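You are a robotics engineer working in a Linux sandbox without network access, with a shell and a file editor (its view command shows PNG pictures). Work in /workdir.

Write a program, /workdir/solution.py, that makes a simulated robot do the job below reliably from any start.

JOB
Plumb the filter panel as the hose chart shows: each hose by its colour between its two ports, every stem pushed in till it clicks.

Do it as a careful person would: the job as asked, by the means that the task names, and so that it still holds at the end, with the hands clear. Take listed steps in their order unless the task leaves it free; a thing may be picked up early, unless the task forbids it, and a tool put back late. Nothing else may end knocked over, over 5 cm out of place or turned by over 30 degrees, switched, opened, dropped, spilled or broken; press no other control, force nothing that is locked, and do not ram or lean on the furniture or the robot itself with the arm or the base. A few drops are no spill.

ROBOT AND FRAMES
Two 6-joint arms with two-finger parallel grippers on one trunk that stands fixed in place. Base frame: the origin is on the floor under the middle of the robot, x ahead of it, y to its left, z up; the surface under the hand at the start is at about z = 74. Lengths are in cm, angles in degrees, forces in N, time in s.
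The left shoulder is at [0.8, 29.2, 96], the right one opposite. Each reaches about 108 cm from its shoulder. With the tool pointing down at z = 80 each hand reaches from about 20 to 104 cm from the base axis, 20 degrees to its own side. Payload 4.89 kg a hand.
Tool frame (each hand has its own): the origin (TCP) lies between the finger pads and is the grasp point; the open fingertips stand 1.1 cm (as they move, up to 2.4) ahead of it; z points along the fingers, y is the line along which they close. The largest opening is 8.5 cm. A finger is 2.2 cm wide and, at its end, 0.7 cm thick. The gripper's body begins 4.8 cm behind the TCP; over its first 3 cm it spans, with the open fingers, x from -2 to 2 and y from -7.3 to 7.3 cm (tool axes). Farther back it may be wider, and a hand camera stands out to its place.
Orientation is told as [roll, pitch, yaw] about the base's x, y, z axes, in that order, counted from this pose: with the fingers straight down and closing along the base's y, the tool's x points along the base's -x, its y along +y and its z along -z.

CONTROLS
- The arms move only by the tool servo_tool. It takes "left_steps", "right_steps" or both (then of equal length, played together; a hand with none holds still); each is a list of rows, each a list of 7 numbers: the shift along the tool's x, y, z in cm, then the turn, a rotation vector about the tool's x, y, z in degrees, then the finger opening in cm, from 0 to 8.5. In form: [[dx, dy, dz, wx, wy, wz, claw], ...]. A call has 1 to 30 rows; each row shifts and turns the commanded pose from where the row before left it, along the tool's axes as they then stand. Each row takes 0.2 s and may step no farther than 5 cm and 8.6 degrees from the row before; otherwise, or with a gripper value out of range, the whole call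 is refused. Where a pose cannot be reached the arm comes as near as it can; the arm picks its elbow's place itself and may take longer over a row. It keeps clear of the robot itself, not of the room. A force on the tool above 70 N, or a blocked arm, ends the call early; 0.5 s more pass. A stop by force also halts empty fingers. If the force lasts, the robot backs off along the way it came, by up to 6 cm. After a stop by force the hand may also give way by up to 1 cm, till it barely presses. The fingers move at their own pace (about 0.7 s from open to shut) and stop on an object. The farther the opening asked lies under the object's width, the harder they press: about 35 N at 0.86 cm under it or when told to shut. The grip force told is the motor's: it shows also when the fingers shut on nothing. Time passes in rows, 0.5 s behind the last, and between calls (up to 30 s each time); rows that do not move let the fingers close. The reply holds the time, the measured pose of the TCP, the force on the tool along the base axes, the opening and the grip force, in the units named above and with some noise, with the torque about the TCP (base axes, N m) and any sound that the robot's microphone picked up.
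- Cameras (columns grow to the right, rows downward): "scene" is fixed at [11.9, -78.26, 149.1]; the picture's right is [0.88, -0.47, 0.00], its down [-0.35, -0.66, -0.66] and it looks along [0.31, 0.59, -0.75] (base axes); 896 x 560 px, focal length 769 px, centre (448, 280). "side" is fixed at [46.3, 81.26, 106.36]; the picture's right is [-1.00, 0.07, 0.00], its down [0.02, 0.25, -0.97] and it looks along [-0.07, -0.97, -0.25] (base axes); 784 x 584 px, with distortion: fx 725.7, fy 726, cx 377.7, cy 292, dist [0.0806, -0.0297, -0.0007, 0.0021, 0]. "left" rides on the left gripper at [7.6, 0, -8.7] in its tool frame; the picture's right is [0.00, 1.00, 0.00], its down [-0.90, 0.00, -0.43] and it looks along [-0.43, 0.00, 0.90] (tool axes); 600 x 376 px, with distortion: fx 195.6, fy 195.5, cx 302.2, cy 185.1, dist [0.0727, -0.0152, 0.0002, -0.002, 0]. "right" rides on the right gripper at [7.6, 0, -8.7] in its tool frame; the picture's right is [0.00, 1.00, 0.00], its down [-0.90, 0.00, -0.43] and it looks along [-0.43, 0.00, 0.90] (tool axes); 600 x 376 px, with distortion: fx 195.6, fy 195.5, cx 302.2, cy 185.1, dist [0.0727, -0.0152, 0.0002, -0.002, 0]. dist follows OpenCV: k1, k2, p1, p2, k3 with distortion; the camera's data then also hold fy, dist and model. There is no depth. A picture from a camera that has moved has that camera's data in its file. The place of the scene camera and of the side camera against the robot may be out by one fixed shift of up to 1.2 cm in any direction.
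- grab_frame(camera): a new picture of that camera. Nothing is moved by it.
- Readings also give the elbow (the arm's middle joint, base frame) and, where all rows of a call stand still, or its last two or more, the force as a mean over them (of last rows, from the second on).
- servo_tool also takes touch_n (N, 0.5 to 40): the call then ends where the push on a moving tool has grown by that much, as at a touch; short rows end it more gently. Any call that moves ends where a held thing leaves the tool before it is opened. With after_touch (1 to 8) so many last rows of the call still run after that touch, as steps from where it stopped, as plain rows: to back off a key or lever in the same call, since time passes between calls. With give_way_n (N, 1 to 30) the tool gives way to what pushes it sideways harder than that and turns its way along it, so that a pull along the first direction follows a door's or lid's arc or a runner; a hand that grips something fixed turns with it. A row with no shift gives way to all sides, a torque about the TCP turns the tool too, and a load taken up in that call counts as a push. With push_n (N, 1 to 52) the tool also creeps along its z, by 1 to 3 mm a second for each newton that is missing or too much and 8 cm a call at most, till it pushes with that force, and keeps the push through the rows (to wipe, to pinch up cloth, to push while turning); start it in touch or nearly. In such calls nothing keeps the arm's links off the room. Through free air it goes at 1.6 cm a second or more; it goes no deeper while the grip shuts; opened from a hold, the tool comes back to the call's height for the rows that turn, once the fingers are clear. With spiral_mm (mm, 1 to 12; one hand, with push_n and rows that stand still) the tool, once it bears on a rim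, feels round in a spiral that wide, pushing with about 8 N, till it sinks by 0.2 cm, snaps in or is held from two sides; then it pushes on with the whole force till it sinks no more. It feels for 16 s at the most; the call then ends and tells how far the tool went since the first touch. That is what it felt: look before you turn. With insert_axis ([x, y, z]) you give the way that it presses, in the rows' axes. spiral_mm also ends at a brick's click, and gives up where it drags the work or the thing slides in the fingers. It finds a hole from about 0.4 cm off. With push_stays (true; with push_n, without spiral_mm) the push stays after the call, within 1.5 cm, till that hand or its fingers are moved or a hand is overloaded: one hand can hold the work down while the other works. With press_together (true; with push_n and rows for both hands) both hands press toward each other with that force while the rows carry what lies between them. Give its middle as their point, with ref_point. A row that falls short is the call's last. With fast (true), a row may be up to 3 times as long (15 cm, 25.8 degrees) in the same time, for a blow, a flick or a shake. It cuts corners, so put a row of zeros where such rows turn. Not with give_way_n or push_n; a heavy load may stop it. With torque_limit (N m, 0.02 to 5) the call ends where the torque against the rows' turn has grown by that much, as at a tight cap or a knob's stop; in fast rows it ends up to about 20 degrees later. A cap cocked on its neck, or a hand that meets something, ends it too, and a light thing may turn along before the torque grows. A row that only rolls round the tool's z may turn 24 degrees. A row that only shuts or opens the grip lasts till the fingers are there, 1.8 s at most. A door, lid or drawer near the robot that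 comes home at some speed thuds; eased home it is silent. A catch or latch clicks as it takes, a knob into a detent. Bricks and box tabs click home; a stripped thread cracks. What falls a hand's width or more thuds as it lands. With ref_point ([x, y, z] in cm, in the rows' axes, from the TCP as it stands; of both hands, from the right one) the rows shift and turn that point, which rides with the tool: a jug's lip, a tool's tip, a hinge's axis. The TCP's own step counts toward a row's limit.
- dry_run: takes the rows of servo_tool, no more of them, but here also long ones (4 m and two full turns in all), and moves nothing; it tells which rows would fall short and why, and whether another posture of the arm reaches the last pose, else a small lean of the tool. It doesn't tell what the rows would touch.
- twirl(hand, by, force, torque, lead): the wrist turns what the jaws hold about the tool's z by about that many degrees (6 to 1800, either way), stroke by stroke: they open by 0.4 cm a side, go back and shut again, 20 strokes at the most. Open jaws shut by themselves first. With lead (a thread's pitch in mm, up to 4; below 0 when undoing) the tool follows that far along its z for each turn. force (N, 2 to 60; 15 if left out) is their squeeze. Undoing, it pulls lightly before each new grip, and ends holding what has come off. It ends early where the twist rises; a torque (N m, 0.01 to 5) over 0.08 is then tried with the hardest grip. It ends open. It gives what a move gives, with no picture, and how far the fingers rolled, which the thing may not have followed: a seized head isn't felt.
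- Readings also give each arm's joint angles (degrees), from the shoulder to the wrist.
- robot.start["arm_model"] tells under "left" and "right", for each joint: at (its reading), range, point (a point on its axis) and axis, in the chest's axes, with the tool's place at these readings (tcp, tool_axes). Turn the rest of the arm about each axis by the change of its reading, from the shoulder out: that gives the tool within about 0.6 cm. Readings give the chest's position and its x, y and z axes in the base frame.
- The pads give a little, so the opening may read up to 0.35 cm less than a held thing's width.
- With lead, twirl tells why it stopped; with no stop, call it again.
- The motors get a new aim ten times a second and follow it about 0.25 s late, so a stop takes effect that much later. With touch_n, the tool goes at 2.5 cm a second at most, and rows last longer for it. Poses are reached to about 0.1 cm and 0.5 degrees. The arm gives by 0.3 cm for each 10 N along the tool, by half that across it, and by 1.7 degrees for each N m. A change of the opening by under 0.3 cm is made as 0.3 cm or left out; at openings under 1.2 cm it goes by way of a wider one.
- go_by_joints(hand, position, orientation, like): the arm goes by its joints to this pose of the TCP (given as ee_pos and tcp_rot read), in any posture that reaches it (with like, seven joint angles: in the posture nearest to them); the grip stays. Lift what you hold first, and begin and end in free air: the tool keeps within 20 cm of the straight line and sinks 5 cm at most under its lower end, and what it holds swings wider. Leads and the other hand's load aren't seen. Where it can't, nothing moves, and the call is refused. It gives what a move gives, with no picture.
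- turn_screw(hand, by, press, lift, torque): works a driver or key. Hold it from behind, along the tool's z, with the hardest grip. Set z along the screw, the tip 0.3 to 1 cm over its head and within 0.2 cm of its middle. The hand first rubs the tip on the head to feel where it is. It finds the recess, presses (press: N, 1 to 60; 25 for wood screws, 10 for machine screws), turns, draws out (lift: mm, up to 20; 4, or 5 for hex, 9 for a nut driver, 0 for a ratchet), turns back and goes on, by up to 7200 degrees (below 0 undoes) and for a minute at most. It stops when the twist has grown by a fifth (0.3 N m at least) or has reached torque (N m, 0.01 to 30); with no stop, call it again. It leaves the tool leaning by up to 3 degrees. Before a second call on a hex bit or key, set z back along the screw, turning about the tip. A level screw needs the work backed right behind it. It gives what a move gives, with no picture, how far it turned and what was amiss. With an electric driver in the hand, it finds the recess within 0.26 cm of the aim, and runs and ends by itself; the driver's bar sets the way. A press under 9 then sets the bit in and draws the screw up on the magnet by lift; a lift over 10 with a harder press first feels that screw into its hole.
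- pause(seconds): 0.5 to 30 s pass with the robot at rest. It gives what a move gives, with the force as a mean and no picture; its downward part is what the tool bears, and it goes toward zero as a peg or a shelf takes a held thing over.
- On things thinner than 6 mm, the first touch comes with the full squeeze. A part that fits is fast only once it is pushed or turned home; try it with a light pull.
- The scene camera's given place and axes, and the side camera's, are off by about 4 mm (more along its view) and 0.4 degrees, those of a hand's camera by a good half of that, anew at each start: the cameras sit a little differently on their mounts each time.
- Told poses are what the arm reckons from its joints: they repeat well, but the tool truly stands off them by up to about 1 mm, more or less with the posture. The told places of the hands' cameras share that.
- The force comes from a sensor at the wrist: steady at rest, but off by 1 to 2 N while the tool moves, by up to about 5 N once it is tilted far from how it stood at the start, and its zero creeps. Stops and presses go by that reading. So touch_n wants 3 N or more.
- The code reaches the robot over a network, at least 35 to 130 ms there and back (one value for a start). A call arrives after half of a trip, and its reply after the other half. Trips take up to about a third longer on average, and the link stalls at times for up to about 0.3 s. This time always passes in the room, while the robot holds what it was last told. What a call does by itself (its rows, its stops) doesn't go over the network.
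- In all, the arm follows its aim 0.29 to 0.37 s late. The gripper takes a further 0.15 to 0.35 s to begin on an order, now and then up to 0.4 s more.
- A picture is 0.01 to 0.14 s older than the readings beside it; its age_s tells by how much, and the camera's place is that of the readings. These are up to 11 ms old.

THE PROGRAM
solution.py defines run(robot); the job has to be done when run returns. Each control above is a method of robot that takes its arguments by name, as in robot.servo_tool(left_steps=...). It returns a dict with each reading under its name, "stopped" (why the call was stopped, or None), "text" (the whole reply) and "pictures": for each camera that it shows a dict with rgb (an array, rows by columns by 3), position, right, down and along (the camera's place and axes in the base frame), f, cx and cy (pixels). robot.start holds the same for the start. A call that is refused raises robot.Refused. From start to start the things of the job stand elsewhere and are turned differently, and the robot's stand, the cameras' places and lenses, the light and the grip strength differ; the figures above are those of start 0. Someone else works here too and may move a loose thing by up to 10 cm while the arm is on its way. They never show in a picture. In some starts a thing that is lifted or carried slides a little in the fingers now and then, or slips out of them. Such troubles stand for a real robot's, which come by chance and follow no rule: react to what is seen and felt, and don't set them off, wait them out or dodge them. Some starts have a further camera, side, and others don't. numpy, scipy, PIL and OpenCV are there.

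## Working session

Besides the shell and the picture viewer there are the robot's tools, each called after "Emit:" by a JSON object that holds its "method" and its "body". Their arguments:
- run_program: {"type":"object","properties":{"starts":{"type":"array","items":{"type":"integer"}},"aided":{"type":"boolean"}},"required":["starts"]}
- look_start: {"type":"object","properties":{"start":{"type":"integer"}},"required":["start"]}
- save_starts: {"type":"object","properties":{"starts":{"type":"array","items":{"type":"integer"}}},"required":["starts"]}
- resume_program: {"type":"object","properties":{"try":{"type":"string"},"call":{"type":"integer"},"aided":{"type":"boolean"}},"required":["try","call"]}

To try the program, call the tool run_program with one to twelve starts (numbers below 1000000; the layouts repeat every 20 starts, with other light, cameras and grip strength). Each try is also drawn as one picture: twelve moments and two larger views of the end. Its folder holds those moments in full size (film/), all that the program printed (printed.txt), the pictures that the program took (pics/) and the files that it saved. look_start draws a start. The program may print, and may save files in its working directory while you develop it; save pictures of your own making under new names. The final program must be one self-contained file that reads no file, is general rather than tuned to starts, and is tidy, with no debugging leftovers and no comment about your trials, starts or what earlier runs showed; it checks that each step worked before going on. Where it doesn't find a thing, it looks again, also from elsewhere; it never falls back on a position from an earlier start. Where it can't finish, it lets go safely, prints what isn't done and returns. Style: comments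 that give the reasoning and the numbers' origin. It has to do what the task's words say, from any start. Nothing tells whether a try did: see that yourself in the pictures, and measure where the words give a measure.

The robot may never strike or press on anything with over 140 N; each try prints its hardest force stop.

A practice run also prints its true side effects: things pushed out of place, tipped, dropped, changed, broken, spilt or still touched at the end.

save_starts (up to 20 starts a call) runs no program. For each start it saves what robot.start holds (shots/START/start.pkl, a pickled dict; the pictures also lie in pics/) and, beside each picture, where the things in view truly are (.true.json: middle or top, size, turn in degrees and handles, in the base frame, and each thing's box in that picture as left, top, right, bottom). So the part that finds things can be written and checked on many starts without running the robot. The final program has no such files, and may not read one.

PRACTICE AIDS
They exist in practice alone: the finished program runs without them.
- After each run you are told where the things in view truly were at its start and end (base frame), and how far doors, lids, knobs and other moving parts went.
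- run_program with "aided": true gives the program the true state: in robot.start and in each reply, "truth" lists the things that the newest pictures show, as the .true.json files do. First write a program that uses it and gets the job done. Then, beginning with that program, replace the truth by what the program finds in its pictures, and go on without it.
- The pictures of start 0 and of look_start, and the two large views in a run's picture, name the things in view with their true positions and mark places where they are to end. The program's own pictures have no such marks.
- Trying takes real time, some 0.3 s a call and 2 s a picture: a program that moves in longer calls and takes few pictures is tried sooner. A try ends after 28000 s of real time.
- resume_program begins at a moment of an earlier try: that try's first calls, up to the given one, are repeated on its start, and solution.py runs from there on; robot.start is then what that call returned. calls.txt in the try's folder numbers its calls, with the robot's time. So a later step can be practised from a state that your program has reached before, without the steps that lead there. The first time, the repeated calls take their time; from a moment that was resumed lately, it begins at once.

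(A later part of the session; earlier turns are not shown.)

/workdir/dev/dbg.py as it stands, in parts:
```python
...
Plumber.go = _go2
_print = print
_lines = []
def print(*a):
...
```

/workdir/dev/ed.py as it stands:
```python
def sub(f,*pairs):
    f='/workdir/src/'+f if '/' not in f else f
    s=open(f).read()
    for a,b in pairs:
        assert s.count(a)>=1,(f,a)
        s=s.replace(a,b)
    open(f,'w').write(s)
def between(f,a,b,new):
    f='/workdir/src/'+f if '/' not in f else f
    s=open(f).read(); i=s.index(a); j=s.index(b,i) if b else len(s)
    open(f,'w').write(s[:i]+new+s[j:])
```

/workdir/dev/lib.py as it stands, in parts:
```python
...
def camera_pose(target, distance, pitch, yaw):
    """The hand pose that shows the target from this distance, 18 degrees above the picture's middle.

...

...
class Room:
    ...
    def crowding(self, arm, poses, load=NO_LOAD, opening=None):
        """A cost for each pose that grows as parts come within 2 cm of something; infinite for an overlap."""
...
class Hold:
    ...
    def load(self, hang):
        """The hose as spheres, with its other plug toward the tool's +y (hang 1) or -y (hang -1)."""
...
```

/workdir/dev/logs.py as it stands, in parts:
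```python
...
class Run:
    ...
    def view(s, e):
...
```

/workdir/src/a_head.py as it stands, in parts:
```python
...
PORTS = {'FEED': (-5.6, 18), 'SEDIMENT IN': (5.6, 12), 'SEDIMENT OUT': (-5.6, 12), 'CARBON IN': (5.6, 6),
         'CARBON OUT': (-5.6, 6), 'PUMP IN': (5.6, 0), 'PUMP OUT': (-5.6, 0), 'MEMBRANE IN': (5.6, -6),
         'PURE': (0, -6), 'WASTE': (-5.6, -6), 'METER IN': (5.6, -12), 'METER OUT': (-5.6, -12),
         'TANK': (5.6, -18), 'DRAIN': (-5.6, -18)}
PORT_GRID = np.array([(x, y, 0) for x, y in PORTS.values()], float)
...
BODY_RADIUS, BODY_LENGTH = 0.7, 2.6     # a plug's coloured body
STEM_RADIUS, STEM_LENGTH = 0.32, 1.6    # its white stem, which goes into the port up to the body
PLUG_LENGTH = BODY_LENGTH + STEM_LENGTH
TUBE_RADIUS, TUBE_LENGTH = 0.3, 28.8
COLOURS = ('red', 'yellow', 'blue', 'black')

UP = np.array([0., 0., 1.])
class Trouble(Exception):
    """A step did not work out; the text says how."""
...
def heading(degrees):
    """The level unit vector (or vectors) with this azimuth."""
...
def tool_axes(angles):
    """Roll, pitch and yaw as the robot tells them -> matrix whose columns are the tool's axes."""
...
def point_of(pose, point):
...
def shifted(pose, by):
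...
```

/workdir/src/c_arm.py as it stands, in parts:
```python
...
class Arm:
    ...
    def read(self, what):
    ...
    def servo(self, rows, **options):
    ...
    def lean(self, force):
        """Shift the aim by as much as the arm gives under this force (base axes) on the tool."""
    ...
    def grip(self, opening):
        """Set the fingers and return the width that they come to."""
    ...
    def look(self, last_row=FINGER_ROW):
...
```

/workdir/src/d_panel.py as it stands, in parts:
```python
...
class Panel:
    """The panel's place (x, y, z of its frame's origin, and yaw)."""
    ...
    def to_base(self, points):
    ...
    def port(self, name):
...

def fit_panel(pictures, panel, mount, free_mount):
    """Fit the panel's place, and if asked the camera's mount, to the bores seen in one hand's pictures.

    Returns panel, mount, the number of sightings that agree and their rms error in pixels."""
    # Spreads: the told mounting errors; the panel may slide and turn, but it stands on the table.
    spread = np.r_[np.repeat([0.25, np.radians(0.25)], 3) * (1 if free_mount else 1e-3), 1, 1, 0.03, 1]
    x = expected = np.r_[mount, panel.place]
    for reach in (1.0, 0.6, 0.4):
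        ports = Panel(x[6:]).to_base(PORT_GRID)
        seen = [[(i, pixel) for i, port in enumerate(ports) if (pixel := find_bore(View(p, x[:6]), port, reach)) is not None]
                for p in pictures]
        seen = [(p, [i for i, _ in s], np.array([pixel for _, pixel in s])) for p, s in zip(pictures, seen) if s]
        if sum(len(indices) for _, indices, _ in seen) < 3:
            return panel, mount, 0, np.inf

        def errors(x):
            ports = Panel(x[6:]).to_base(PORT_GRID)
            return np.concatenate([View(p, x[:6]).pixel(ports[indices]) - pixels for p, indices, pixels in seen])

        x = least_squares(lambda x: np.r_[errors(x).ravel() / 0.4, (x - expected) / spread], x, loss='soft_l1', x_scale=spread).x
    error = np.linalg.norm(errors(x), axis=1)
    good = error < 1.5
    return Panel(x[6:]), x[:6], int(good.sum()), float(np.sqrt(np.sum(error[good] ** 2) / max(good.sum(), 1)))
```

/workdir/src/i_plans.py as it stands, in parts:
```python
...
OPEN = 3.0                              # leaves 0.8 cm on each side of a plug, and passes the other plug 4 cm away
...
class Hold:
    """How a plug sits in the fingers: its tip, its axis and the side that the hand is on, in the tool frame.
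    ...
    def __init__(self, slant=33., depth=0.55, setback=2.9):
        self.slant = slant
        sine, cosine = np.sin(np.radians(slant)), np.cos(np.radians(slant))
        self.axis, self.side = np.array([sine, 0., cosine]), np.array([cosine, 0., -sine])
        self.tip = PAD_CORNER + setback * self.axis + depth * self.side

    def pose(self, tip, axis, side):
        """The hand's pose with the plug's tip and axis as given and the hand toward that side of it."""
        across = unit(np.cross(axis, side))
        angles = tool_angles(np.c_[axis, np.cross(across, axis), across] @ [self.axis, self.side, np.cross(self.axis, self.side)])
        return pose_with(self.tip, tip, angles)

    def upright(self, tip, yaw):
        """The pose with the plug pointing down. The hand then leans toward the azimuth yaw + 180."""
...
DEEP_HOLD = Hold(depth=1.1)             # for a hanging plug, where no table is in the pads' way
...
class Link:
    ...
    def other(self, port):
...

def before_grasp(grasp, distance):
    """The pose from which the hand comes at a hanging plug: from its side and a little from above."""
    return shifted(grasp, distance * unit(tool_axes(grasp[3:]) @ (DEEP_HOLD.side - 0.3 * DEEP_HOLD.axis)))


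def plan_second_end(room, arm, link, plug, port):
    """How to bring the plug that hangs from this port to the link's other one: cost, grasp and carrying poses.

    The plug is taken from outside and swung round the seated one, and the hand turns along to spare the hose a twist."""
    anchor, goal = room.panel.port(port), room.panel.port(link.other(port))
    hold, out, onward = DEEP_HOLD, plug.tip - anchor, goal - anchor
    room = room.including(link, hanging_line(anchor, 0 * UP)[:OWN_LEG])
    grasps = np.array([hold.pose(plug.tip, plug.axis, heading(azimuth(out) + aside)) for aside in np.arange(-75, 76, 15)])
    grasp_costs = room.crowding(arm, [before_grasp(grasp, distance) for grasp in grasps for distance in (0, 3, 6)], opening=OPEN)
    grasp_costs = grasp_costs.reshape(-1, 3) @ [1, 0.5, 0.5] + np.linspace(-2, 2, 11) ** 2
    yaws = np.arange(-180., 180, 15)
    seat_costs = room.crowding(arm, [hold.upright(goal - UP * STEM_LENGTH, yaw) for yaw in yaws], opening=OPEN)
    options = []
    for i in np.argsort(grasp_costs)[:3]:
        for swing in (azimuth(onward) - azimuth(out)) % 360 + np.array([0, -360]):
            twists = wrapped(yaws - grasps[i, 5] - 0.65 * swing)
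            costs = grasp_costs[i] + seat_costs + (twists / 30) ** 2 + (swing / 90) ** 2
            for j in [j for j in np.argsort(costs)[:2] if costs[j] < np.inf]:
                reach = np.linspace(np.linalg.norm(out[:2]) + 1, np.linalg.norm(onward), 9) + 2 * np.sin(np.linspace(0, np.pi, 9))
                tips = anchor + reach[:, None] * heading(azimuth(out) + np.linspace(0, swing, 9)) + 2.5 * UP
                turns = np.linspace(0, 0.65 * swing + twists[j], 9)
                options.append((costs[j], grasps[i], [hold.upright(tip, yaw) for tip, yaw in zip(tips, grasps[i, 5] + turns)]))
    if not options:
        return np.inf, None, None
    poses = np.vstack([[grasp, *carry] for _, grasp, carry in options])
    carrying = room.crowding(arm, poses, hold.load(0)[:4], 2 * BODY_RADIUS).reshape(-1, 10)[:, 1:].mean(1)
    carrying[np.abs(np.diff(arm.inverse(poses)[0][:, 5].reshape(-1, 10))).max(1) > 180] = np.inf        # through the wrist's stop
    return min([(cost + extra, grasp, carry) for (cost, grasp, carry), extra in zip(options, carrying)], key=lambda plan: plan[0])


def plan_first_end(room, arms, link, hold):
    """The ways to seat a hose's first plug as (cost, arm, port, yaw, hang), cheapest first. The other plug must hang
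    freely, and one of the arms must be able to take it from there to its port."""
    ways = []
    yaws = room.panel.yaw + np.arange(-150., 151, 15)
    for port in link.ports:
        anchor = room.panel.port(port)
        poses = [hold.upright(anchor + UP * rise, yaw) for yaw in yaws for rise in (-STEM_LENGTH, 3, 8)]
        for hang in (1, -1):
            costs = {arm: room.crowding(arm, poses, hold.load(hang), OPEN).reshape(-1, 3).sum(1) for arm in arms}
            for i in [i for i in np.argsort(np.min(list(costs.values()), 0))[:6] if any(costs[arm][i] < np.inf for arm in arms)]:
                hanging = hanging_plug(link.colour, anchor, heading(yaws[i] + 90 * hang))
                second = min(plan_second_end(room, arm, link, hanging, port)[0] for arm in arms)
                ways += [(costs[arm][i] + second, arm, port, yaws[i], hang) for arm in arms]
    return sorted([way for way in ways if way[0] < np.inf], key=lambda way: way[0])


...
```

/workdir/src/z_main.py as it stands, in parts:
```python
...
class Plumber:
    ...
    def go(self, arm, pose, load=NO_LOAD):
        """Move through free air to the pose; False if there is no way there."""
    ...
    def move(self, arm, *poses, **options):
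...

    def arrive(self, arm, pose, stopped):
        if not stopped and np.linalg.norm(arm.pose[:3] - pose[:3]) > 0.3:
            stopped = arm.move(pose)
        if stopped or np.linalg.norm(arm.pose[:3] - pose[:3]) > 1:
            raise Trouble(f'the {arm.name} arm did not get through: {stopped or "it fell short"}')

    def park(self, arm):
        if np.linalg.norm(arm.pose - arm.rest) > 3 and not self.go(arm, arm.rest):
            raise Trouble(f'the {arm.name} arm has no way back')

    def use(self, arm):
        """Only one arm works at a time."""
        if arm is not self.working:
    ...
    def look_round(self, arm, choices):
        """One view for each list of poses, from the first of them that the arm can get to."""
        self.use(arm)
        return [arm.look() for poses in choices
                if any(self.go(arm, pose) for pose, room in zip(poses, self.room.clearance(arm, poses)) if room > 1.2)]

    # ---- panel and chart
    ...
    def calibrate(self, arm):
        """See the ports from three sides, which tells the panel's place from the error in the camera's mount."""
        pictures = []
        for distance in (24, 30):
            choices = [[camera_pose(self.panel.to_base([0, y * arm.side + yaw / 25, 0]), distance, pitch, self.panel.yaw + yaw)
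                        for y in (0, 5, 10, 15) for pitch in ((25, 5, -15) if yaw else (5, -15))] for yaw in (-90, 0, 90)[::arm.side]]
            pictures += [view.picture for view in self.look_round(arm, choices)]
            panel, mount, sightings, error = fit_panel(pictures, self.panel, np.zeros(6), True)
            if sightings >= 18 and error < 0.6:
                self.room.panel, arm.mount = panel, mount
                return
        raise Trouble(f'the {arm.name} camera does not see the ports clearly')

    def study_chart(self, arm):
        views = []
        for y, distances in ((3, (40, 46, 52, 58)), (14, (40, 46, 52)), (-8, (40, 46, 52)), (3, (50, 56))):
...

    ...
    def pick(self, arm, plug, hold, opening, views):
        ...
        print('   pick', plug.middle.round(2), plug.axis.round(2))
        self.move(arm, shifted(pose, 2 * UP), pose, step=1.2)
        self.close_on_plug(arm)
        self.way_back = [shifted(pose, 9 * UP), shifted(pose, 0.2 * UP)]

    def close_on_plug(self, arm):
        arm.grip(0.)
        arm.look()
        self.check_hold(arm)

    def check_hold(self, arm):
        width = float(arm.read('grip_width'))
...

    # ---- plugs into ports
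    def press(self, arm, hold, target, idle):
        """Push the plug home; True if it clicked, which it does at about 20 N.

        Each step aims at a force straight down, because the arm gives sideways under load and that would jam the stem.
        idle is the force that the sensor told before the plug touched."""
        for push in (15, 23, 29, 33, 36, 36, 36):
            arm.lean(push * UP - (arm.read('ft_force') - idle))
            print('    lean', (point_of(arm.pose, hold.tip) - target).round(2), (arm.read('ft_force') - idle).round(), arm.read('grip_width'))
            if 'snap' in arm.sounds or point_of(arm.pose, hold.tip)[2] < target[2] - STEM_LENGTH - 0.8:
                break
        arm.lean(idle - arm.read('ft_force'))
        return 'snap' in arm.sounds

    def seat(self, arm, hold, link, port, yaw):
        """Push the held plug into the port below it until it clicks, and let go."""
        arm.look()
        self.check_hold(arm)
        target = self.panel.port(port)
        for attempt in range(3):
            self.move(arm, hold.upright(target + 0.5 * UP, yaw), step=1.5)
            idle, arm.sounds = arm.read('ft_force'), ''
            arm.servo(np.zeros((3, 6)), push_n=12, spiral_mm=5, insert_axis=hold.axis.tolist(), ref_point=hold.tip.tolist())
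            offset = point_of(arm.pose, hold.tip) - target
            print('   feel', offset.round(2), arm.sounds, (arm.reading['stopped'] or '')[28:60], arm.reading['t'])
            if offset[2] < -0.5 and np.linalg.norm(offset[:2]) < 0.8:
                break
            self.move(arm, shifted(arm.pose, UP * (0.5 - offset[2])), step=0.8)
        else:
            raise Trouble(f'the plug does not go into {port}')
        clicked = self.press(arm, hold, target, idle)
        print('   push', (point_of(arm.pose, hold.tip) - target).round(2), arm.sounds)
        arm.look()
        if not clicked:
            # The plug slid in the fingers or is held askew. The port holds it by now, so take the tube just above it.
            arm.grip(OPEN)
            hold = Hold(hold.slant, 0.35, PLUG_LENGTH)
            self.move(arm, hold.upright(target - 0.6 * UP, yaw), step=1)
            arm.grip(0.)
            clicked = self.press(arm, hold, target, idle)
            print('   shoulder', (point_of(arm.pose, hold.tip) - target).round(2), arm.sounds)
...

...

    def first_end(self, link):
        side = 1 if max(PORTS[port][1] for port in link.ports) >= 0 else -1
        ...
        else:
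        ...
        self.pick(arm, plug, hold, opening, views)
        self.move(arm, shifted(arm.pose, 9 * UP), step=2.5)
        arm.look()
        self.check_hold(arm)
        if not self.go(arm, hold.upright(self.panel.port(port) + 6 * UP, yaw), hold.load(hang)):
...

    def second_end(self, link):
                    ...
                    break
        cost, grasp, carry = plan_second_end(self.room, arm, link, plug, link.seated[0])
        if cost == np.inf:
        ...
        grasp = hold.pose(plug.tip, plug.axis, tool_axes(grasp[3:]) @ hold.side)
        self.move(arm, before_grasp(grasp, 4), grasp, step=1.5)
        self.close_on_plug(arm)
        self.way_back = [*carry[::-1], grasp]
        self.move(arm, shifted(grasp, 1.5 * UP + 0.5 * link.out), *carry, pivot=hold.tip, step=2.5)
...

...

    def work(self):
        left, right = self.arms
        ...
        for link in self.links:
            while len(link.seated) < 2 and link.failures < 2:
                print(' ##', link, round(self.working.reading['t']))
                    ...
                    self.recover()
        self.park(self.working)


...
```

```bash
cd /workdir/dev; python3 - <<'E'
from logs import *
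import collections
c=collections.Counter(); keys={}
for d in sorted(glob.glob('/workdir/runs/0[23]*')):
    if not os.path.exists(d+'/log.pkl'): continue
    L=pickle.load(open(d+'/log.pkl','rb'))
    if not isinstance(L,dict): continue
    for e in L['log']:
        keys.setdefault(e['call'],set()).update(e)
        if e.get('heard'): c[(e['call'],e['chain'].split('/')[-1],str(e['heard']))]+=1
print(c); print({k:sorted(v) for k,v in keys.items()})
r=Run('030_start2'); print(r.log[59]); 
E
python3 logs.py 030_start9 318 335; grep -n "fell short" -B6 ../runs/030_start9/lines.txt | tail -12
```

```text
Counter({('servo_tool', 'press', 'snap'): 102, ('servo_tool', 'seat', 'snap'): 3, ('servo_tool', 'second_end', 'pop'): 3, ('servo_tool', 'go', 'pop'): 1})
{'servo_tool': ['args', 'call', 'chain', 'chest axes', 'chest position', 'heard', 'left hand out of reach, approached as far as the arm can', "left joints allow a turn about the tool's z of", 'left_ee_pos', 'left_elbow', 'left_ft_force', 'left_ft_torque', 'left_grip_width', 'left_gripper_force', 'left_joint angles', 'left_mean force', 'left_tcp_rot', 'n', 'real', 'right hand out of reach, approached as far as the arm can', "right joints allow a turn about the tool's z of", 'right_ee_pos', 'right_elbow', 'right_ft_force', 'right_ft_torque', 'right_grip_width', 'right_gripper_force', 'right_joint angles', 'right_mean force', 'right_tcp_rot', 'stopped', 'stopped in row 1 (left hand)', 'stopped in row 1 (right hand)', 'stopped in row 10 (left hand)', 'stopped in row 11 (left hand)', 'stopped in row 12 (left hand)', 'stopped in row 12 (right hand)', 'stopped in row 16 (left hand)', 'stopped in row 3 (left hand)', 'stopped in row 3 (right hand)', 'stopped in row 9 (left hand)', 'stops so far', 't', 'the left tool went since the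 first touch', 'the right forearm leant on something, up to 8 N', 'the right forearm leant on something, up to 9 N', 'the right tool went since the first touch', 'the right wrist leant on something, up to 9 N', 'truth'], 'grab_frame': ['args', 'call', 'chain', 'n', 'pic', 'real', 'stopped', 'taken', 'truth'], 'dry_run': ['args', 'call', 'chain', 'every row is in reach', 'left hand would fall short', 'n', 'real', 'stopped', 'truth']}
{'stopped': 'stopped in row 3 (left hand): it sank and bears again, or is held from two sides; the commanded pose is now the measured one', 't': 82.8, 'left_ee_pos': [48.75, 8.26, 83.82], 'left_tcp_rot': [-0.2, -45.3, 4.5], 'left_ft_force': [-0.8, 0.7, 1.4], 'left_mean force': [-0.37, 1.95, 5.25], 'left_ft_torque': [-0.09, 0.0, -0.02], 'left_grip_width': 1.44, 'left_gripper_force': 31.6, 'left_joint angles': [35.8, 31.4, 0.0, 132.1, 201.2, 117.2, 30.7], 'left_elbow': [23.52, 28.51, 132.3], 'right_ee_pos': [42.03, -58.02, 111.87], 'right_tcp_rot': [0.3, -0.1, 0.4], 'right_ft_force': [0.3, -0.4, 0.0], 'right_mean force': [0.07, -0.09, -0.17], 'right_ft_torque': [0.06, 0.06, 0.02], 'right_grip_width': 8.53, 'right_gripper_force': 0.1, 'right_joint angles': [-44.0, -16.5, 0.0, 107.4, 90.8, 89.8, -44.3], 'right_elbow': [-2.18, -33.1, 136.69], "left joints allow a turn about the tool's z of": [200.0, -140.0], 'the left tool went since the first touch': [0.02, 0.05, -0.86], 'chest position': [-0.01, -0.0, 96.02], 'chest axes': [[1.0, 0.0, 0.0], [0.0, 1.0, 0.0], [0.0, 0.0, 1.0]], 'stopped in row 3 (left hand)': 'it sank and bears again, or is held from two sides; the commanded pose is now the measured one', 'truth': [{'name': 'red hose', 'centre': [50.8, 11.6, 90.0], 'corners': [[50.7, 15.0, 92.7], [50.6, 8.5, 84.2], [51.0, 8.6, 89.2], [50.7, 15.0, 92.7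]], 'top_z': 95.8}, {'name': 'red hose plug', 'centre': [50.7, 11.5, 80.4], 'size': [1.4, 1.4, 4.2], 'yaw': -176.0, 'tilt': 12, 'foot_top_z': [78.2, 82.6]}, {'name': 'red hose plug', 'centre': [50.6, 8.4, 82.2], 'size': [1.4, 1.4, 4.2], 'yaw': -176.0, 'tilt': 1, 'foot_top_z': [80.1, 84.3]}, {'name': 'yellow hose', 'centre': [48.1, 25.8, 74.4], 'corners': [[46.0, 30.9, 74.3], [46.2, 18.8, 74.7], [50.2, 18.9, 74.7], [49.8, 30.9, 74.3]], 'top_z': 74.7}, {'name': 'yellow hose plug', 'centre': [46.3, 16.8, 74.7], 'size': [1.4, 1.4, 4.2], 'yaw': 7.0, 'tilt': 90, 'foot_top_z': [74.0, 75.4]}, {'name': 'yellow hose plug', 'centre': [50.3, 16.9, 74.7], 'size': [1.4, 1.4, 4.2], 'yaw': 176.0, 'tilt': 90, 'foot_top_z': [74.0, 75.4]}, {'name': 'yellow hose', 'centre': [55.5, 28.9, 74.4], 'corners': [[52.3, 33.5, 74.3], [55.3, 21.7, 74.7], [59.2, 22.7, 74.7], [56.1, 34.4, 74.3]], 'top_z': 74.7}, {'name': 'yellow hose plug', 'centre': [55.8, 19.8, 74.7], 'size': [1.4, 1.4, 4.2], 'yaw': 20.0, 'tilt': 90, 'foot_top_z': [74.0, 75.4]}, {'name': 'yellow hose plug', 'centre': [59.7, 20.8, 74.7], 'size': [1.4, 1.4, 4.2], 'yaw': -171.0, 'tilt': 90, 'foot_top_z': [74.0, 75.4]}, {'name': 'yellow hose', 'centre': [72.4, 25.9, 74.4], 'corners': [[67.9, 20.2, 74.7], [71.6, 18.7, 74.7], [76.0, 29.9, 74.3], [72.5, 31.5, 74.3]], 'top_z': 74.7}, {'name': 'yellow hose plug', 'centre': [67.1, 18.4, 74.7], 'size': [1.4, 1.4, 4.2], 'yaw': -16.0, 'tilt': 90, 'foot_top_z': [74.0, 75.4]}, {'name': 'yellow hose plug', 'centre': [70.8, 16.9, 74.7], 'size': [1.4, 1.4, 4.2], 'yaw': 152.0, 'tilt': 90, 'foot_top_z': [74.0, 75.4]}, {'name': 'blue hose', 'centre': [35.9, -39.0, 74.4], 'corners': [[32.8, -43.5, 74.3], [36.6, -44.6, 74.3], [39.6, -32.8, 74.7], [35.7, -31.8, 74.7]], 'top_z': 74.7}, {'name': 'blue hose plug',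 'centre': [36.2, -29.9, 74.7], 'size': [1.4, 1.4, 4.2], 'yaw': 5.0, 'tilt': 90, 'foot_top_z': [74.0, 75.4]}, {'name': 'blue hose plug', 'centre': [40.1, -30.9, 74.7], 'size': [1.4, 1.4, 4.2], 'yaw': 139.0, 'tilt': 90, 'foot_top_z': [74.0, 75.4]}, {'name': 'blue hose', 'centre': [53.4, -48.7, 74.4], 'corners': [[50.9, -41.9, 74.7], [51.9, -53.9, 74.3], [55.8, -53.7, 74.3], [54.9, -41.6, 74.7]], 'top_z': 74.7}], 'call': 'servo_tool', 'args': {'left_steps': [[0.0, 0.0, 0.0, 0.0, 0.0, 0.0, 0.0], [0.0, 0.0, 0.0, 0.0, 0.0, 0.0, 0.0], [0.0, 0.0, 0.0, 0.0, 0.0, 0.0, 0.0]], 'push_n': 12, 'spiral_mm': 5, 'insert_axis': [0.7071067811865475, 0.0, 0.7071067811865476], 'ref_point': [1.339518395093589, 0.0, 4.061700935788386]}, 'chain': 'first_end/seat', 'n': 60, 'real': 1798368070.5459988}
318 second_end/close_on_plug/look 358_left.png [([71.0, 15.9, 81.7], 1), ([60.7, 23.3, 81.7], 1), ([57.6, 14.3, 79.8], 9), ([59.2, 11.4, 81.7], 1), ([54.5, 14.1, 76.6], 103), ([70.2, 10.0, 81.7], 2)]
319 second_end l 28  t=469.6 [ 70.11   3.14  87.99   0.   -32.8  120.3 ] F [-1. -2. -0.] w 1.4  
320 second_end/seat/look 360_left.png [([71.0, 15.9, 81.7], 1), ([60.8, 23.3, 81.7], 1), ([69.6, 4.0, 85.9], 1), ([59.2, 11.4, 81.7], 1), ([54.5, 14.1, 76.6], 103), ([70.2, 10.0, 81.7], 2)]
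321 second_end/seat l 2  t=470.9 [ 70.     2.94  85.99   0.   -33.4  119.8 ] F [-1. -1.  0.] w 1.4  
322 second_end/seat l 3 {'push_n': 12, 'spiral_mm': 5} t=475.9 [ 69.93   3.09  84.23  -1.5  -33.7  120.6 ] F [ 0. -2.  0.] w 1.4  : it sank and bears again, or is held from two sides; the commanded pose is now th
323 second_end/seat/press l 1  t=476.8 [ 69.93   3.09  84.23  -1.4  -33.7  120.6 ] F [-1. -3.  9.] w 1.4  
324 second_end/seat/press l 1  t=477.8 [ 69.92   3.09  84.19  -1.6  -33.7  120.7 ] F [ 0. -3. 15.] w 1.4  
325 second_end/seat/press l 1  t=478.8 [ 69.92   3.12  83.73  -1.4  -33.5  120.6 ] F [ 1. -6. 12.] w 1.4 snap 
326 second_end/seat/press l 1  t=479.7 [ 69.93   3.11  83.73  -1.4  -33.8  120.6 ] F [-1. -1.  7.] w 1.4  
327 second_end/seat/look 367_left.png [([71.0, 15.9, 81.7], 1), ([60.8, 23.3, 81.7], 1), ([69.4, 4.0, 81.7], 1), ([59.2, 11.4, 81.7], 2), ([54.5, 14.1, 76.6], 103), ([70.2, 10.0, 81.7], 2)]
328 second_end/seat/let_go/grip l 1  t=481.8 [ 69.93   3.11  83.73  -1.4  -33.7  120.6 ] F [-0. -1.  0.] w 3.0  
329 second_end/seat/let_go l 5  t=483.5 [ 71.68  -0.05  87.04  -1.4  -33.4  120.5 ] F [-0. -2. -0.] w 3.0  
330 second_end/seat/let_go/arrive l 1  t=484.5 [ 71.67  -0.04  87.09  -1.4  -33.4  120.5 ] F [ 0. -2. -1.] w 3.0  
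331 recover/grip l 1  t=485.5 [ 71.67  -0.04  87.09  -1.4  -33.4  120.5 ] F [ 0. -2. -0.] w 3.0  
332 recover l 3  t=486.4 [ 71.63  -0.14  87.52  -1.5  -33.3  120.5 ] F [ 0. -1. -0.] w 3.0  
102-[315]  final [57.7  14.2  79.64] [ 0.13 -0.13 -0.98]
103-[322]    feel [-0.06  0.18 -1.27]   : it sank and bears again, or is 475.9
104-[323]     lean [-0.07  0.18 -1.27] [-0. -1.  9.] 1.4
105-[324]     lean [-0.07  0.18 -1.31] [ 1. -2. 15.] 1.4
106-[325]     lean [-0.07  0.19 -1.77] [ 2. -4. 12.] 1.4
107-[326]    push [-0.07  0.2  -1.77]     snap 
108:[330] yellow hose CARBON OUT - PUMP IN: the left arm did not get through: it fell short
```

```bash
cd /workdir/dev; python3 - <<'E'
from logs import *
for d in sorted(glob.glob('/workdir/runs/0[23]*')):
    if not os.path.exists(d+'/log.pkl'): continue
    L=pickle.load(open(d+'/log.pkl','rb'))
    if not isinstance(L,dict) or d[-12:-9]<'029' and '029' not in d and '030' not in d: continue
    for e in L['log']:
        for k in e:
            if 'leant' in k or 'out of reach' in k:
                h='left' if 'left' in k else 'right'
                print(d[14:],e['n'],e['chain'][-30:],k[:40],str(e[k])[:110],e[h+'_ee_pos'],e[h+'_tcp_rot'],e[h+'_joint angles'])
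r=Run('030_start9'); print(r.start['arm_model']['left']['range'])
E
```

```text
026_start2 35 first_end/pick right hand out of reach, approached as f row 5 (row 5: the arm would meet the other arm; short by 1.0 cm and 0.0 degrees) [37.89, 19.32, 77.68] [-0.3, 57.2, 110.4] [63.8, 68.1, 0.0, 42.6, 64.0, 127.9, -29.9]
026_start6 21 first_end/survey/look_round/go left hand out of reach, approached as fa row 3 (row 3: the arm would meet the robot's body; short by 2.4 cm and 0.0 degrees) [22.41, 25.55, 90.3] [0.1, 7.9, 101.6] [-0.8, -49.8, 0.0, 153.7, 105.3, 82.2, 100.9]
029_start2 142 second_end/seat/let_go left hand out of reach, approached as fa row 1 (row 1: joint 3 at its end (1 is at the shoulder); short by 0.6 cm and 1.0 degrees) [65.18, -7.56, 87.31] [-0.6, -33.0, 120.2] [34.4, 76.6, 0.0, 3.3, 49.9, 104.1, 158.2]
030_start6 471 first_end/pick the right forearm leant on something, up  [56.16, -20.38, 77.71] [-1.1, 72.1, 48.5] [20.9, 63.3, 0.0, 58.3, 51.8, 117.3, -9.2]
030_start6 472 first_end/pick/arrive the right wrist leant on something, up t  [56.14, -20.32, 77.44] [-0.2, 72.2, 49.8] [21.0, 63.5, 0.0, 58.5, 52.2, 117.5, -9.6]
030_start6 473 st_end/pick/close_on_plug/grip the right forearm leant on something, up  [56.23, -20.53, 77.1] [0.5, 72.0, 50.5] [20.8, 63.6, 0.0, 58.8, 52.8, 117.6, -9.9]
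030_start9 329 second_end/seat/let_go left hand out of reach, approached as fa row 5 (row 5: joint 3 at its end (1 is at the shoulder); short by 0.9 cm and 0.0 degrees) [71.68, -0.05, 87.04] [-1.4, -33.4, 120.5] [28.2, 77.1, 0.0, 3.2, 51.6, 107.9, 152.9]
030_start9 330 second_end/seat/let_go/arrive left hand out of reach, approached as fa row 1 (row 1: joint 3 at its end (1 is at the shoulder); short by 1.0 cm and 0.0 degrees) [71.67, -0.04, 87.09] [-1.4, -33.4, 120.5] [28.2, 77.1, 0.0, 3.2, 51.5, 107.9, 152.9]
030_start9 332 recover left hand out of reach, approached as fa row 1 (row 1: joint 3 at its end (1 is at the shoulder); short by 1.5 cm and 0.0 degrees) [71.63, -0.14, 87.52] [-1.5, -33.3, 120.5] [28.3, 77.8, 0.0, 1.2, 50.3, 107.9, 152.9]
[[-170.0, 170.0], [-95.0, 112.0], [0.0, 0.0], [2.0, 164.0], [-66.0, 273.0], [-170.0, 170.0], [-175.0, 175.0]]
```

```bash
cd /workdir/dev; python3 - <<'E'
from ed import *
# --- panel fit on the empty ports only
between('d_panel.py','def fit_panel(','    x = expected =','''def fit_panel(pictures, panel, mount, names, free_mount=False):
    """Fit the panel's place, and if asked the camera's mount, to the bores of the named ports in one hand's pictures.

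    Returns panel, mount, the number of sightings that agree and their rms error in pixels."""
    grid = np.array([(*PORTS[name], 0) for name in names]).reshape(-1, 3)
    # Spreads: the told mounting errors; the panel may slide and turn, but it stands on the table.
    spread = np.r_[np.repeat([0.25, np.radians(0.25)], 3) * (1 if free_mount else 1e-3), 0.5, 0.5, 0.03 if free_mount else 1e-3, 0.5]
''')
sub('d_panel.py',('to_base(PORT_GRID)\n        seen','to_base(grid)\n        seen'),('ports = Panel(x[6:]).to_base(PORT_GRID)\n            return','ports = Panel(x[6:]).to_base(grid)\n            return'),
 ('if sum(len(indices) for _, indices, _ in seen) < 3:','if not seen:'))
sub('d_panel.py',("0.5, 0.5, 0.03 if free_mount else 1e-3, 0.5]","1, 1, 0.03 if free_mount else 1e-3, 1]"))
# --- holds
sub('i_plans.py',('''    def pose(self, tip, axis, side):''','''    def corrected(self, tip, slant):
        """The hold with the plug's tip at this point of the tool frame, and the plug pivoted to this slant."""
        hold = Hold(slant)
        hold.tip = tip
        return hold

    def pose(self, tip, axis, side):'''),
 ('''def before_grasp(grasp, distance):''','''def way_off(pose, hold):
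    """The poses through which the open hand leaves a seated plug: up its tube, then away from it."""
    side = tool_axes(pose[3:]) @ hold.side
    return [shifted(pose, 2 * UP + 0.5 * side), shifted(pose, 4 * UP + 4.5 * side)]


def seat_costs(room, arm, hold, port, yaws):
    """For each yaw, how crowded the hand is as it seats a plug in the port and leaves it."""
    poses = [hold.upright(room.panel.port(port) - UP * STEM_LENGTH, yaw) for yaw in yaws]
    return room.crowding(arm, [[pose, way_off(pose, hold)[1]][k] for pose in poses for k in (0, 1)], opening=OPEN).reshape(-1, 2) @ [1, 0.3]


def before_grasp(grasp, distance):'''),
 ("    seat_costs = room.crowding(arm, [hold.upright(goal - UP * STEM_LENGTH, yaw) for yaw in yaws], opening=OPEN)\n","    seating = seat_costs(room, arm, hold, link.other(port), yaws)\n"),
 ("grasp_costs[i] + seat_costs +","grasp_costs[i] + seating +"),
 ("for rise in (-STEM_LENGTH, 3, 8)]\n","for rise in (-STEM_LENGTH, 3, 8)]\n        leaving = {arm: 0.3 * seat_costs(room, arm, hold, port, yaws) for arm in arms}\n"),
 (".reshape(-1, 3).sum(1) for arm in arms}",".reshape(-1, 3).sum(1) + leaving[arm] for arm in arms}"),
 ("np.linspace(0, swing, 9)) + 2.5 * UP","np.linspace(0, swing, 9)) + np.linspace(2.5, 4, 9)[:, None] * UP"),
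 )
sub('z_main.py',("fit_panel(pictures, self.panel, np.zeros(6), True)","fit_panel(pictures, self.panel, np.zeros(6), PORTS, True)"),
 ('''    def arrive(self, arm, pose, stopped):
        if not stopped and np.linalg.norm(arm.pose[:3] - pose[:3]) > 0.3:
            stopped = arm.move(pose)
        if stopped or np.linalg.norm(arm.pose[:3] - pose[:3]) > 1:
            raise Trouble(f'the {arm.name} arm did not get through: {stopped or "it fell short"}')
''','''    def arrive(self, arm, pose, stopped):
        if stopped or np.linalg.norm(arm.pose[:3] - pose[:3]) > 1.5:
            raise Trouble(f'the {arm.name} arm did not get through: {stopped or "it fell short"}')

    def reach_for_plug(self, arm, *poses):
        """Bring the open fingers round a plug and shut them. A touch on the way stops the hand before it shoves anything."""
        arm.move(*poses, step=0.5, touch_n=6)
        if np.linalg.norm(arm.pose[:3] - poses[-1][:3]) > 0.6:
            raise Trouble('the fingers met something before the plug')
        arm.grip(0.)
        self.check_hold(arm)
'''),
 ('''    def study_chart(self, arm):''','''    def follow_panel(self, arm, views):
        """The panel stands loose, so its place is checked on the empty ports in every fitting picture."""
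        empty = [port for port in PORTS if not any(port in link.seated for link in self.links)]
        panel, _, sightings, error = fit_panel([view.picture for view in views], self.panel, arm.mount, empty)
        print('   panel', sightings, round(error, 2), (panel.place - self.panel.place).round(2))
        if sightings:
            self.room.panel = panel

    def study_chart(self, arm):'''),
 ('''        self.move(arm, shifted(pose, 2 * UP), pose, step=1.2)
        self.close_on_plug(arm)
''','''        self.reach_for_plug(arm, shifted(pose, 2 * UP), pose)
'''),
 ('''    def close_on_plug(self, arm):
        arm.grip(0.)
        arm.look()
        self.check_hold(arm)

''',''),
 ('''        self.move(arm, shifted(arm.pose, 9 * UP), step=2.5)
        arm.look()
''','''        self.move(arm, shifted(arm.pose, 9 * UP), step=2.5)
'''),
 ('''        self.use(arm)
        views = []
''','''        self.use(arm)
        arm.grip(OPEN)
        views = []
'''),
 ('''        self.move(arm, before_grasp(grasp, 4), grasp, step=1.5)
        self.close_on_plug(arm)
''','''        self.reach_for_plug(arm, before_grasp(grasp, 4), grasp)
'''),
 ('''        cost, grasp, carry = plan_second_end(self.room, arm, link, plug''','''        if len(views) < 2:
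            raise Trouble('the hanging plug cannot be looked at')
        self.follow_panel(arm, views)
        cost, grasp, carry = plan_second_end(self.room, arm, link, plug'''),
 ('''        self.park(self.working)
''','''        self.inspect()
        self.park(self.working)
'''),
 ('''    def work(self):''','''    def inspect(self):
        arm = self.working
        self.look_round(arm, [[camera_pose(self.panel.to_base([0, y, 0]), distance, pitch, self.panel.yaw + yaw + more)
                               for distance in (28, 33, 38) for pitch in (-35, -22) for more in (0, -np.sign(yaw) * 15)]
                              for y, yaw in ((-10, 60), (-8, 10), (8, -10), (10, -60))[::-arm.side]])

    def work(self):'''),
 ("link.failures < 2","link.failures < 3"),
 )
between('z_main.py','    # ---- plugs into ports','    def first_end(self','''    # ---- plugs into ports
    def touch_down(self, arm, hold, spot, yaw, depth):
        """Lower the plug's tip onto a spot until it bears, by this depth at most. Returns the force before the touch."""
        self.move(arm, hold.upright(spot + UP, yaw), pivot=hold.tip, step=1.5)
        idle = arm.read('ft_force')
        arm.move(hold.upright(spot - depth * UP, yaw), step=0.12, touch_n=5)
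        return idle

    def lift_out(self, arm, hold, mouth):
        self.move(arm, shifted(arm.pose, UP * (mouth + UP - point_of(arm.pose, hold.tip))), step=0.6)

    def press(self, arm, hold, mouth, idle):
        """Push the plug home; True if it clicked, which it does at about 20 N.

        Each step aims at a force straight down, because the arm gives sideways under load and that would jam the stem.
        idle is the force that the sensor told before the plug touched."""
        clicks = arm.sounds.count('snap')
        for push in (16, 24, 30, 34, 36, 36):
            arm.lean(push * UP - (arm.read('ft_force') - idle))
            print('    lean', (point_of(arm.pose, hold.tip) - mouth).round(2), (arm.read('ft_force') - idle).round(), arm.read('grip_width'))
            if arm.sounds.count('snap') > clicks or point_of(arm.pose, hold.tip)[2] < mouth[2] - STEM_LENGTH - 0.8:
                break
        arm.lean(idle - arm.read('ft_force'))
        print('   push', (point_of(arm.pose, hold.tip) - mouth).round(2), 'snap' * (arm.sounds.count('snap') > clicks))
        return arm.sounds.count('snap') > clicks

    def seat(self, arm, hold, link, port, yaw):
        """Push the held plug into the port below it until it clicks, and let go."""
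        self.check_hold(arm)
        self.follow_panel(arm, [arm.look()])
        mouth, planned = self.panel.port(port), hold
        slants = [planned.slant + pivot for pivot in (0, 7, -7, 14, -14)]
        while slants:
            # The plug may have slid in the fingers. A touch on the port's rim tells by how much.
            hold = hold.corrected(hold.tip, slants.pop(0))
            self.touch_down(arm, hold, mouth + 0.6 * heading(yaw + 90), yaw, 1)
            self.check_hold(arm)
            slide = point_of(arm.pose, hold.tip)[2] - mouth[2]
            print('   rim', np.round([slide, hold.slant], 2), arm.read('ft_force').round())
            self.lift_out(arm, hold, mouth + slide * UP)
            hold = hold.corrected(hold.tip + slide * hold.axis, hold.slant)
            idle = self.touch_down(arm, hold, mouth, yaw, CATCH + 0.3)
            print('   sink', (point_of(arm.pose, hold.tip) - mouth).round(2), (arm.read('ft_force') - idle).round())
            if point_of(arm.pose, hold.tip)[2] > mouth[2] - 0.3:
                arm.servo(np.zeros((3, 6)), push_n=10, spiral_mm=8, insert_axis=hold.axis.tolist(), ref_point=hold.tip.tolist())
                print('   feel', (point_of(arm.pose, hold.tip) - mouth).round(2), (arm.reading['stopped'] or '')[28:60])
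            offset = point_of(arm.pose, hold.tip) - mouth
            if offset[2] < -0.3 and np.linalg.norm(offset[:2]) < 0.9:
                hold = hold.corrected(hold.tip - offset * [1, 1, 0] @ tool_axes(arm.pose[3:]), hold.slant)
                if offset[2] < 0.15 - CATCH and self.push_home(arm, hold, mouth, yaw, idle):
                    break
            # A stem that leans by more than about 5 degrees jams half way. It can only have pivoted between the pads,
            # 2.4 cm above its tip, so the tip's place tells which slant to try next.
            likely = planned.slant + np.degrees((hold.tip - planned.tip) @ planned.side / 2.4)
            slants.sort(key=lambda slant: abs(slant - likely))
            self.lift_out(arm, hold, mouth)
        else:
            raise Trouble(f'the plug does not click into {port}')
        link.seated.append(port)
        self.let_go(arm, hold)

    def push_home(self, arm, hold, mouth, yaw, idle):
        """Click a plug in that stands on the port's catch. If it is held askew, the port holds it for a fresh grip."""
        if self.press(arm, hold, mouth, idle):
            return True
        arm.grip(OPEN)
        hold = Hold(hold.slant, DEEP_HOLD.depth)
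        self.reach_for_plug(arm, hold.upright(mouth - CATCH * UP, yaw))
        return self.press(arm, hold, mouth, idle)

    def let_go(self, arm, hold):
        arm.grip(OPEN)
        arm.move(*way_off(arm.pose, hold))

''')
sub('i_plans.py',("        self.slant = slant\n","        self.slant, self.depth = slant, depth\n"))
sub('a_head.py',("PLUG_LENGTH = BODY_LENGTH + STEM_LENGTH\n","PLUG_LENGTH = BODY_LENGTH + STEM_LENGTH\nCATCH = 1.05                            # so far it slides in freely; the rest takes a push\n"))
# dev logging: a picture at each check of the hold and before letting go
s=open('dbg.py').read()
s=s.replace("_print = print\n","""_check = Plumber.check_hold
def check_hold(self, arm):
    if sys._getframe(1).f_code.co_name != 'seat': arm.look()
    _check(self, arm)
Plumber.check_hold = check_hold
_print = print
""",1)
open('dbg.py','w').write(s)
E
cat > seats.py <<'E'
from logs import *
import sys
def inhand(r,e,last,h,hold):
    pose=r.pose(last,h); A=tool_axes(pose[3:]); mid=point_of(pose,hold.tip-2.1*hold.axis)
    T=[t for t in e.get('truth',[]) if 'plug' in t['name'] and np.linalg.norm(np.array(t['centre'])-mid)<2]
    if not T: return '(-)'
    t=min(T,key=lambda t:np.linalg.norm(np.array(t['centre'])-mid)); d=(np.array(t['centre'])-mid)@A
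    return f"({d@hold.axis:+.1f} {d@hold.side:+.1f} {d[1]:+.1f} {t['tilt']}°)"
brief='-a' not in sys.argv
for name in [a for a in sys.argv[1:] if a[0]!='-']:
    r=Run(name); L=open(r.dir+'/lines.txt').read().split('\n'); 
    lines=['']; last=None
    for e in r.log:
        if 'pic' not in e and e['call']!='dry_run': last=e
        c=e['chain']
        if 'pic' in e and ('reach_for' in c or c.endswith('seat/look')):
            h=e['args']['camera']; hold=DEEP_HOLD if 'second' in c else Hold()
            if 'reach_for' in c and 'push_home' not in c: lines.append(f"{e['n']:4d} {h[0]} {'B' if 'second' in c else 'A'}")
            lines[-1]+=' '+inhand(r,e,last,h,hold)
        if 'pop' in str(e.get('heard')) or 'thud' in str(e.get('heard')): lines[-1]+=f" !{e['heard']}@{e['n']}"
        for l in L:
            if l.startswith(f"[{e['n']}] "):
                w=l.split(']',1)[1]
                if w.split()[0] in ('feel','push','rim','sink'): lines[-1]+=' '+w.split()[0][0]+'['+' '.join(w[w.index('[')+1:w.index(']')].split())+']'+('*' if 'snap' in w else '')
                if w[1]!=' ': lines[-1]+=f" !{e['n']}"+l.split(':',1)[-1][:70]
    print(name, 'grip', max(e.get('left_gripper_force',0) for e in r.log), 'clicks', sum(l.count('*') for l in lines), 't', [e['t'] for e in r.log if 't' in e][-1])
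    for l in lines:
        if l and (not brief or '!' in l or ' f[' in l or l.count(' r[')>1 or l.count(' p[')!=1): print(l)
E
cd ..; ./build.sh src/z_main.py dev/dbg.py
```

```text
1365 solution.py
```

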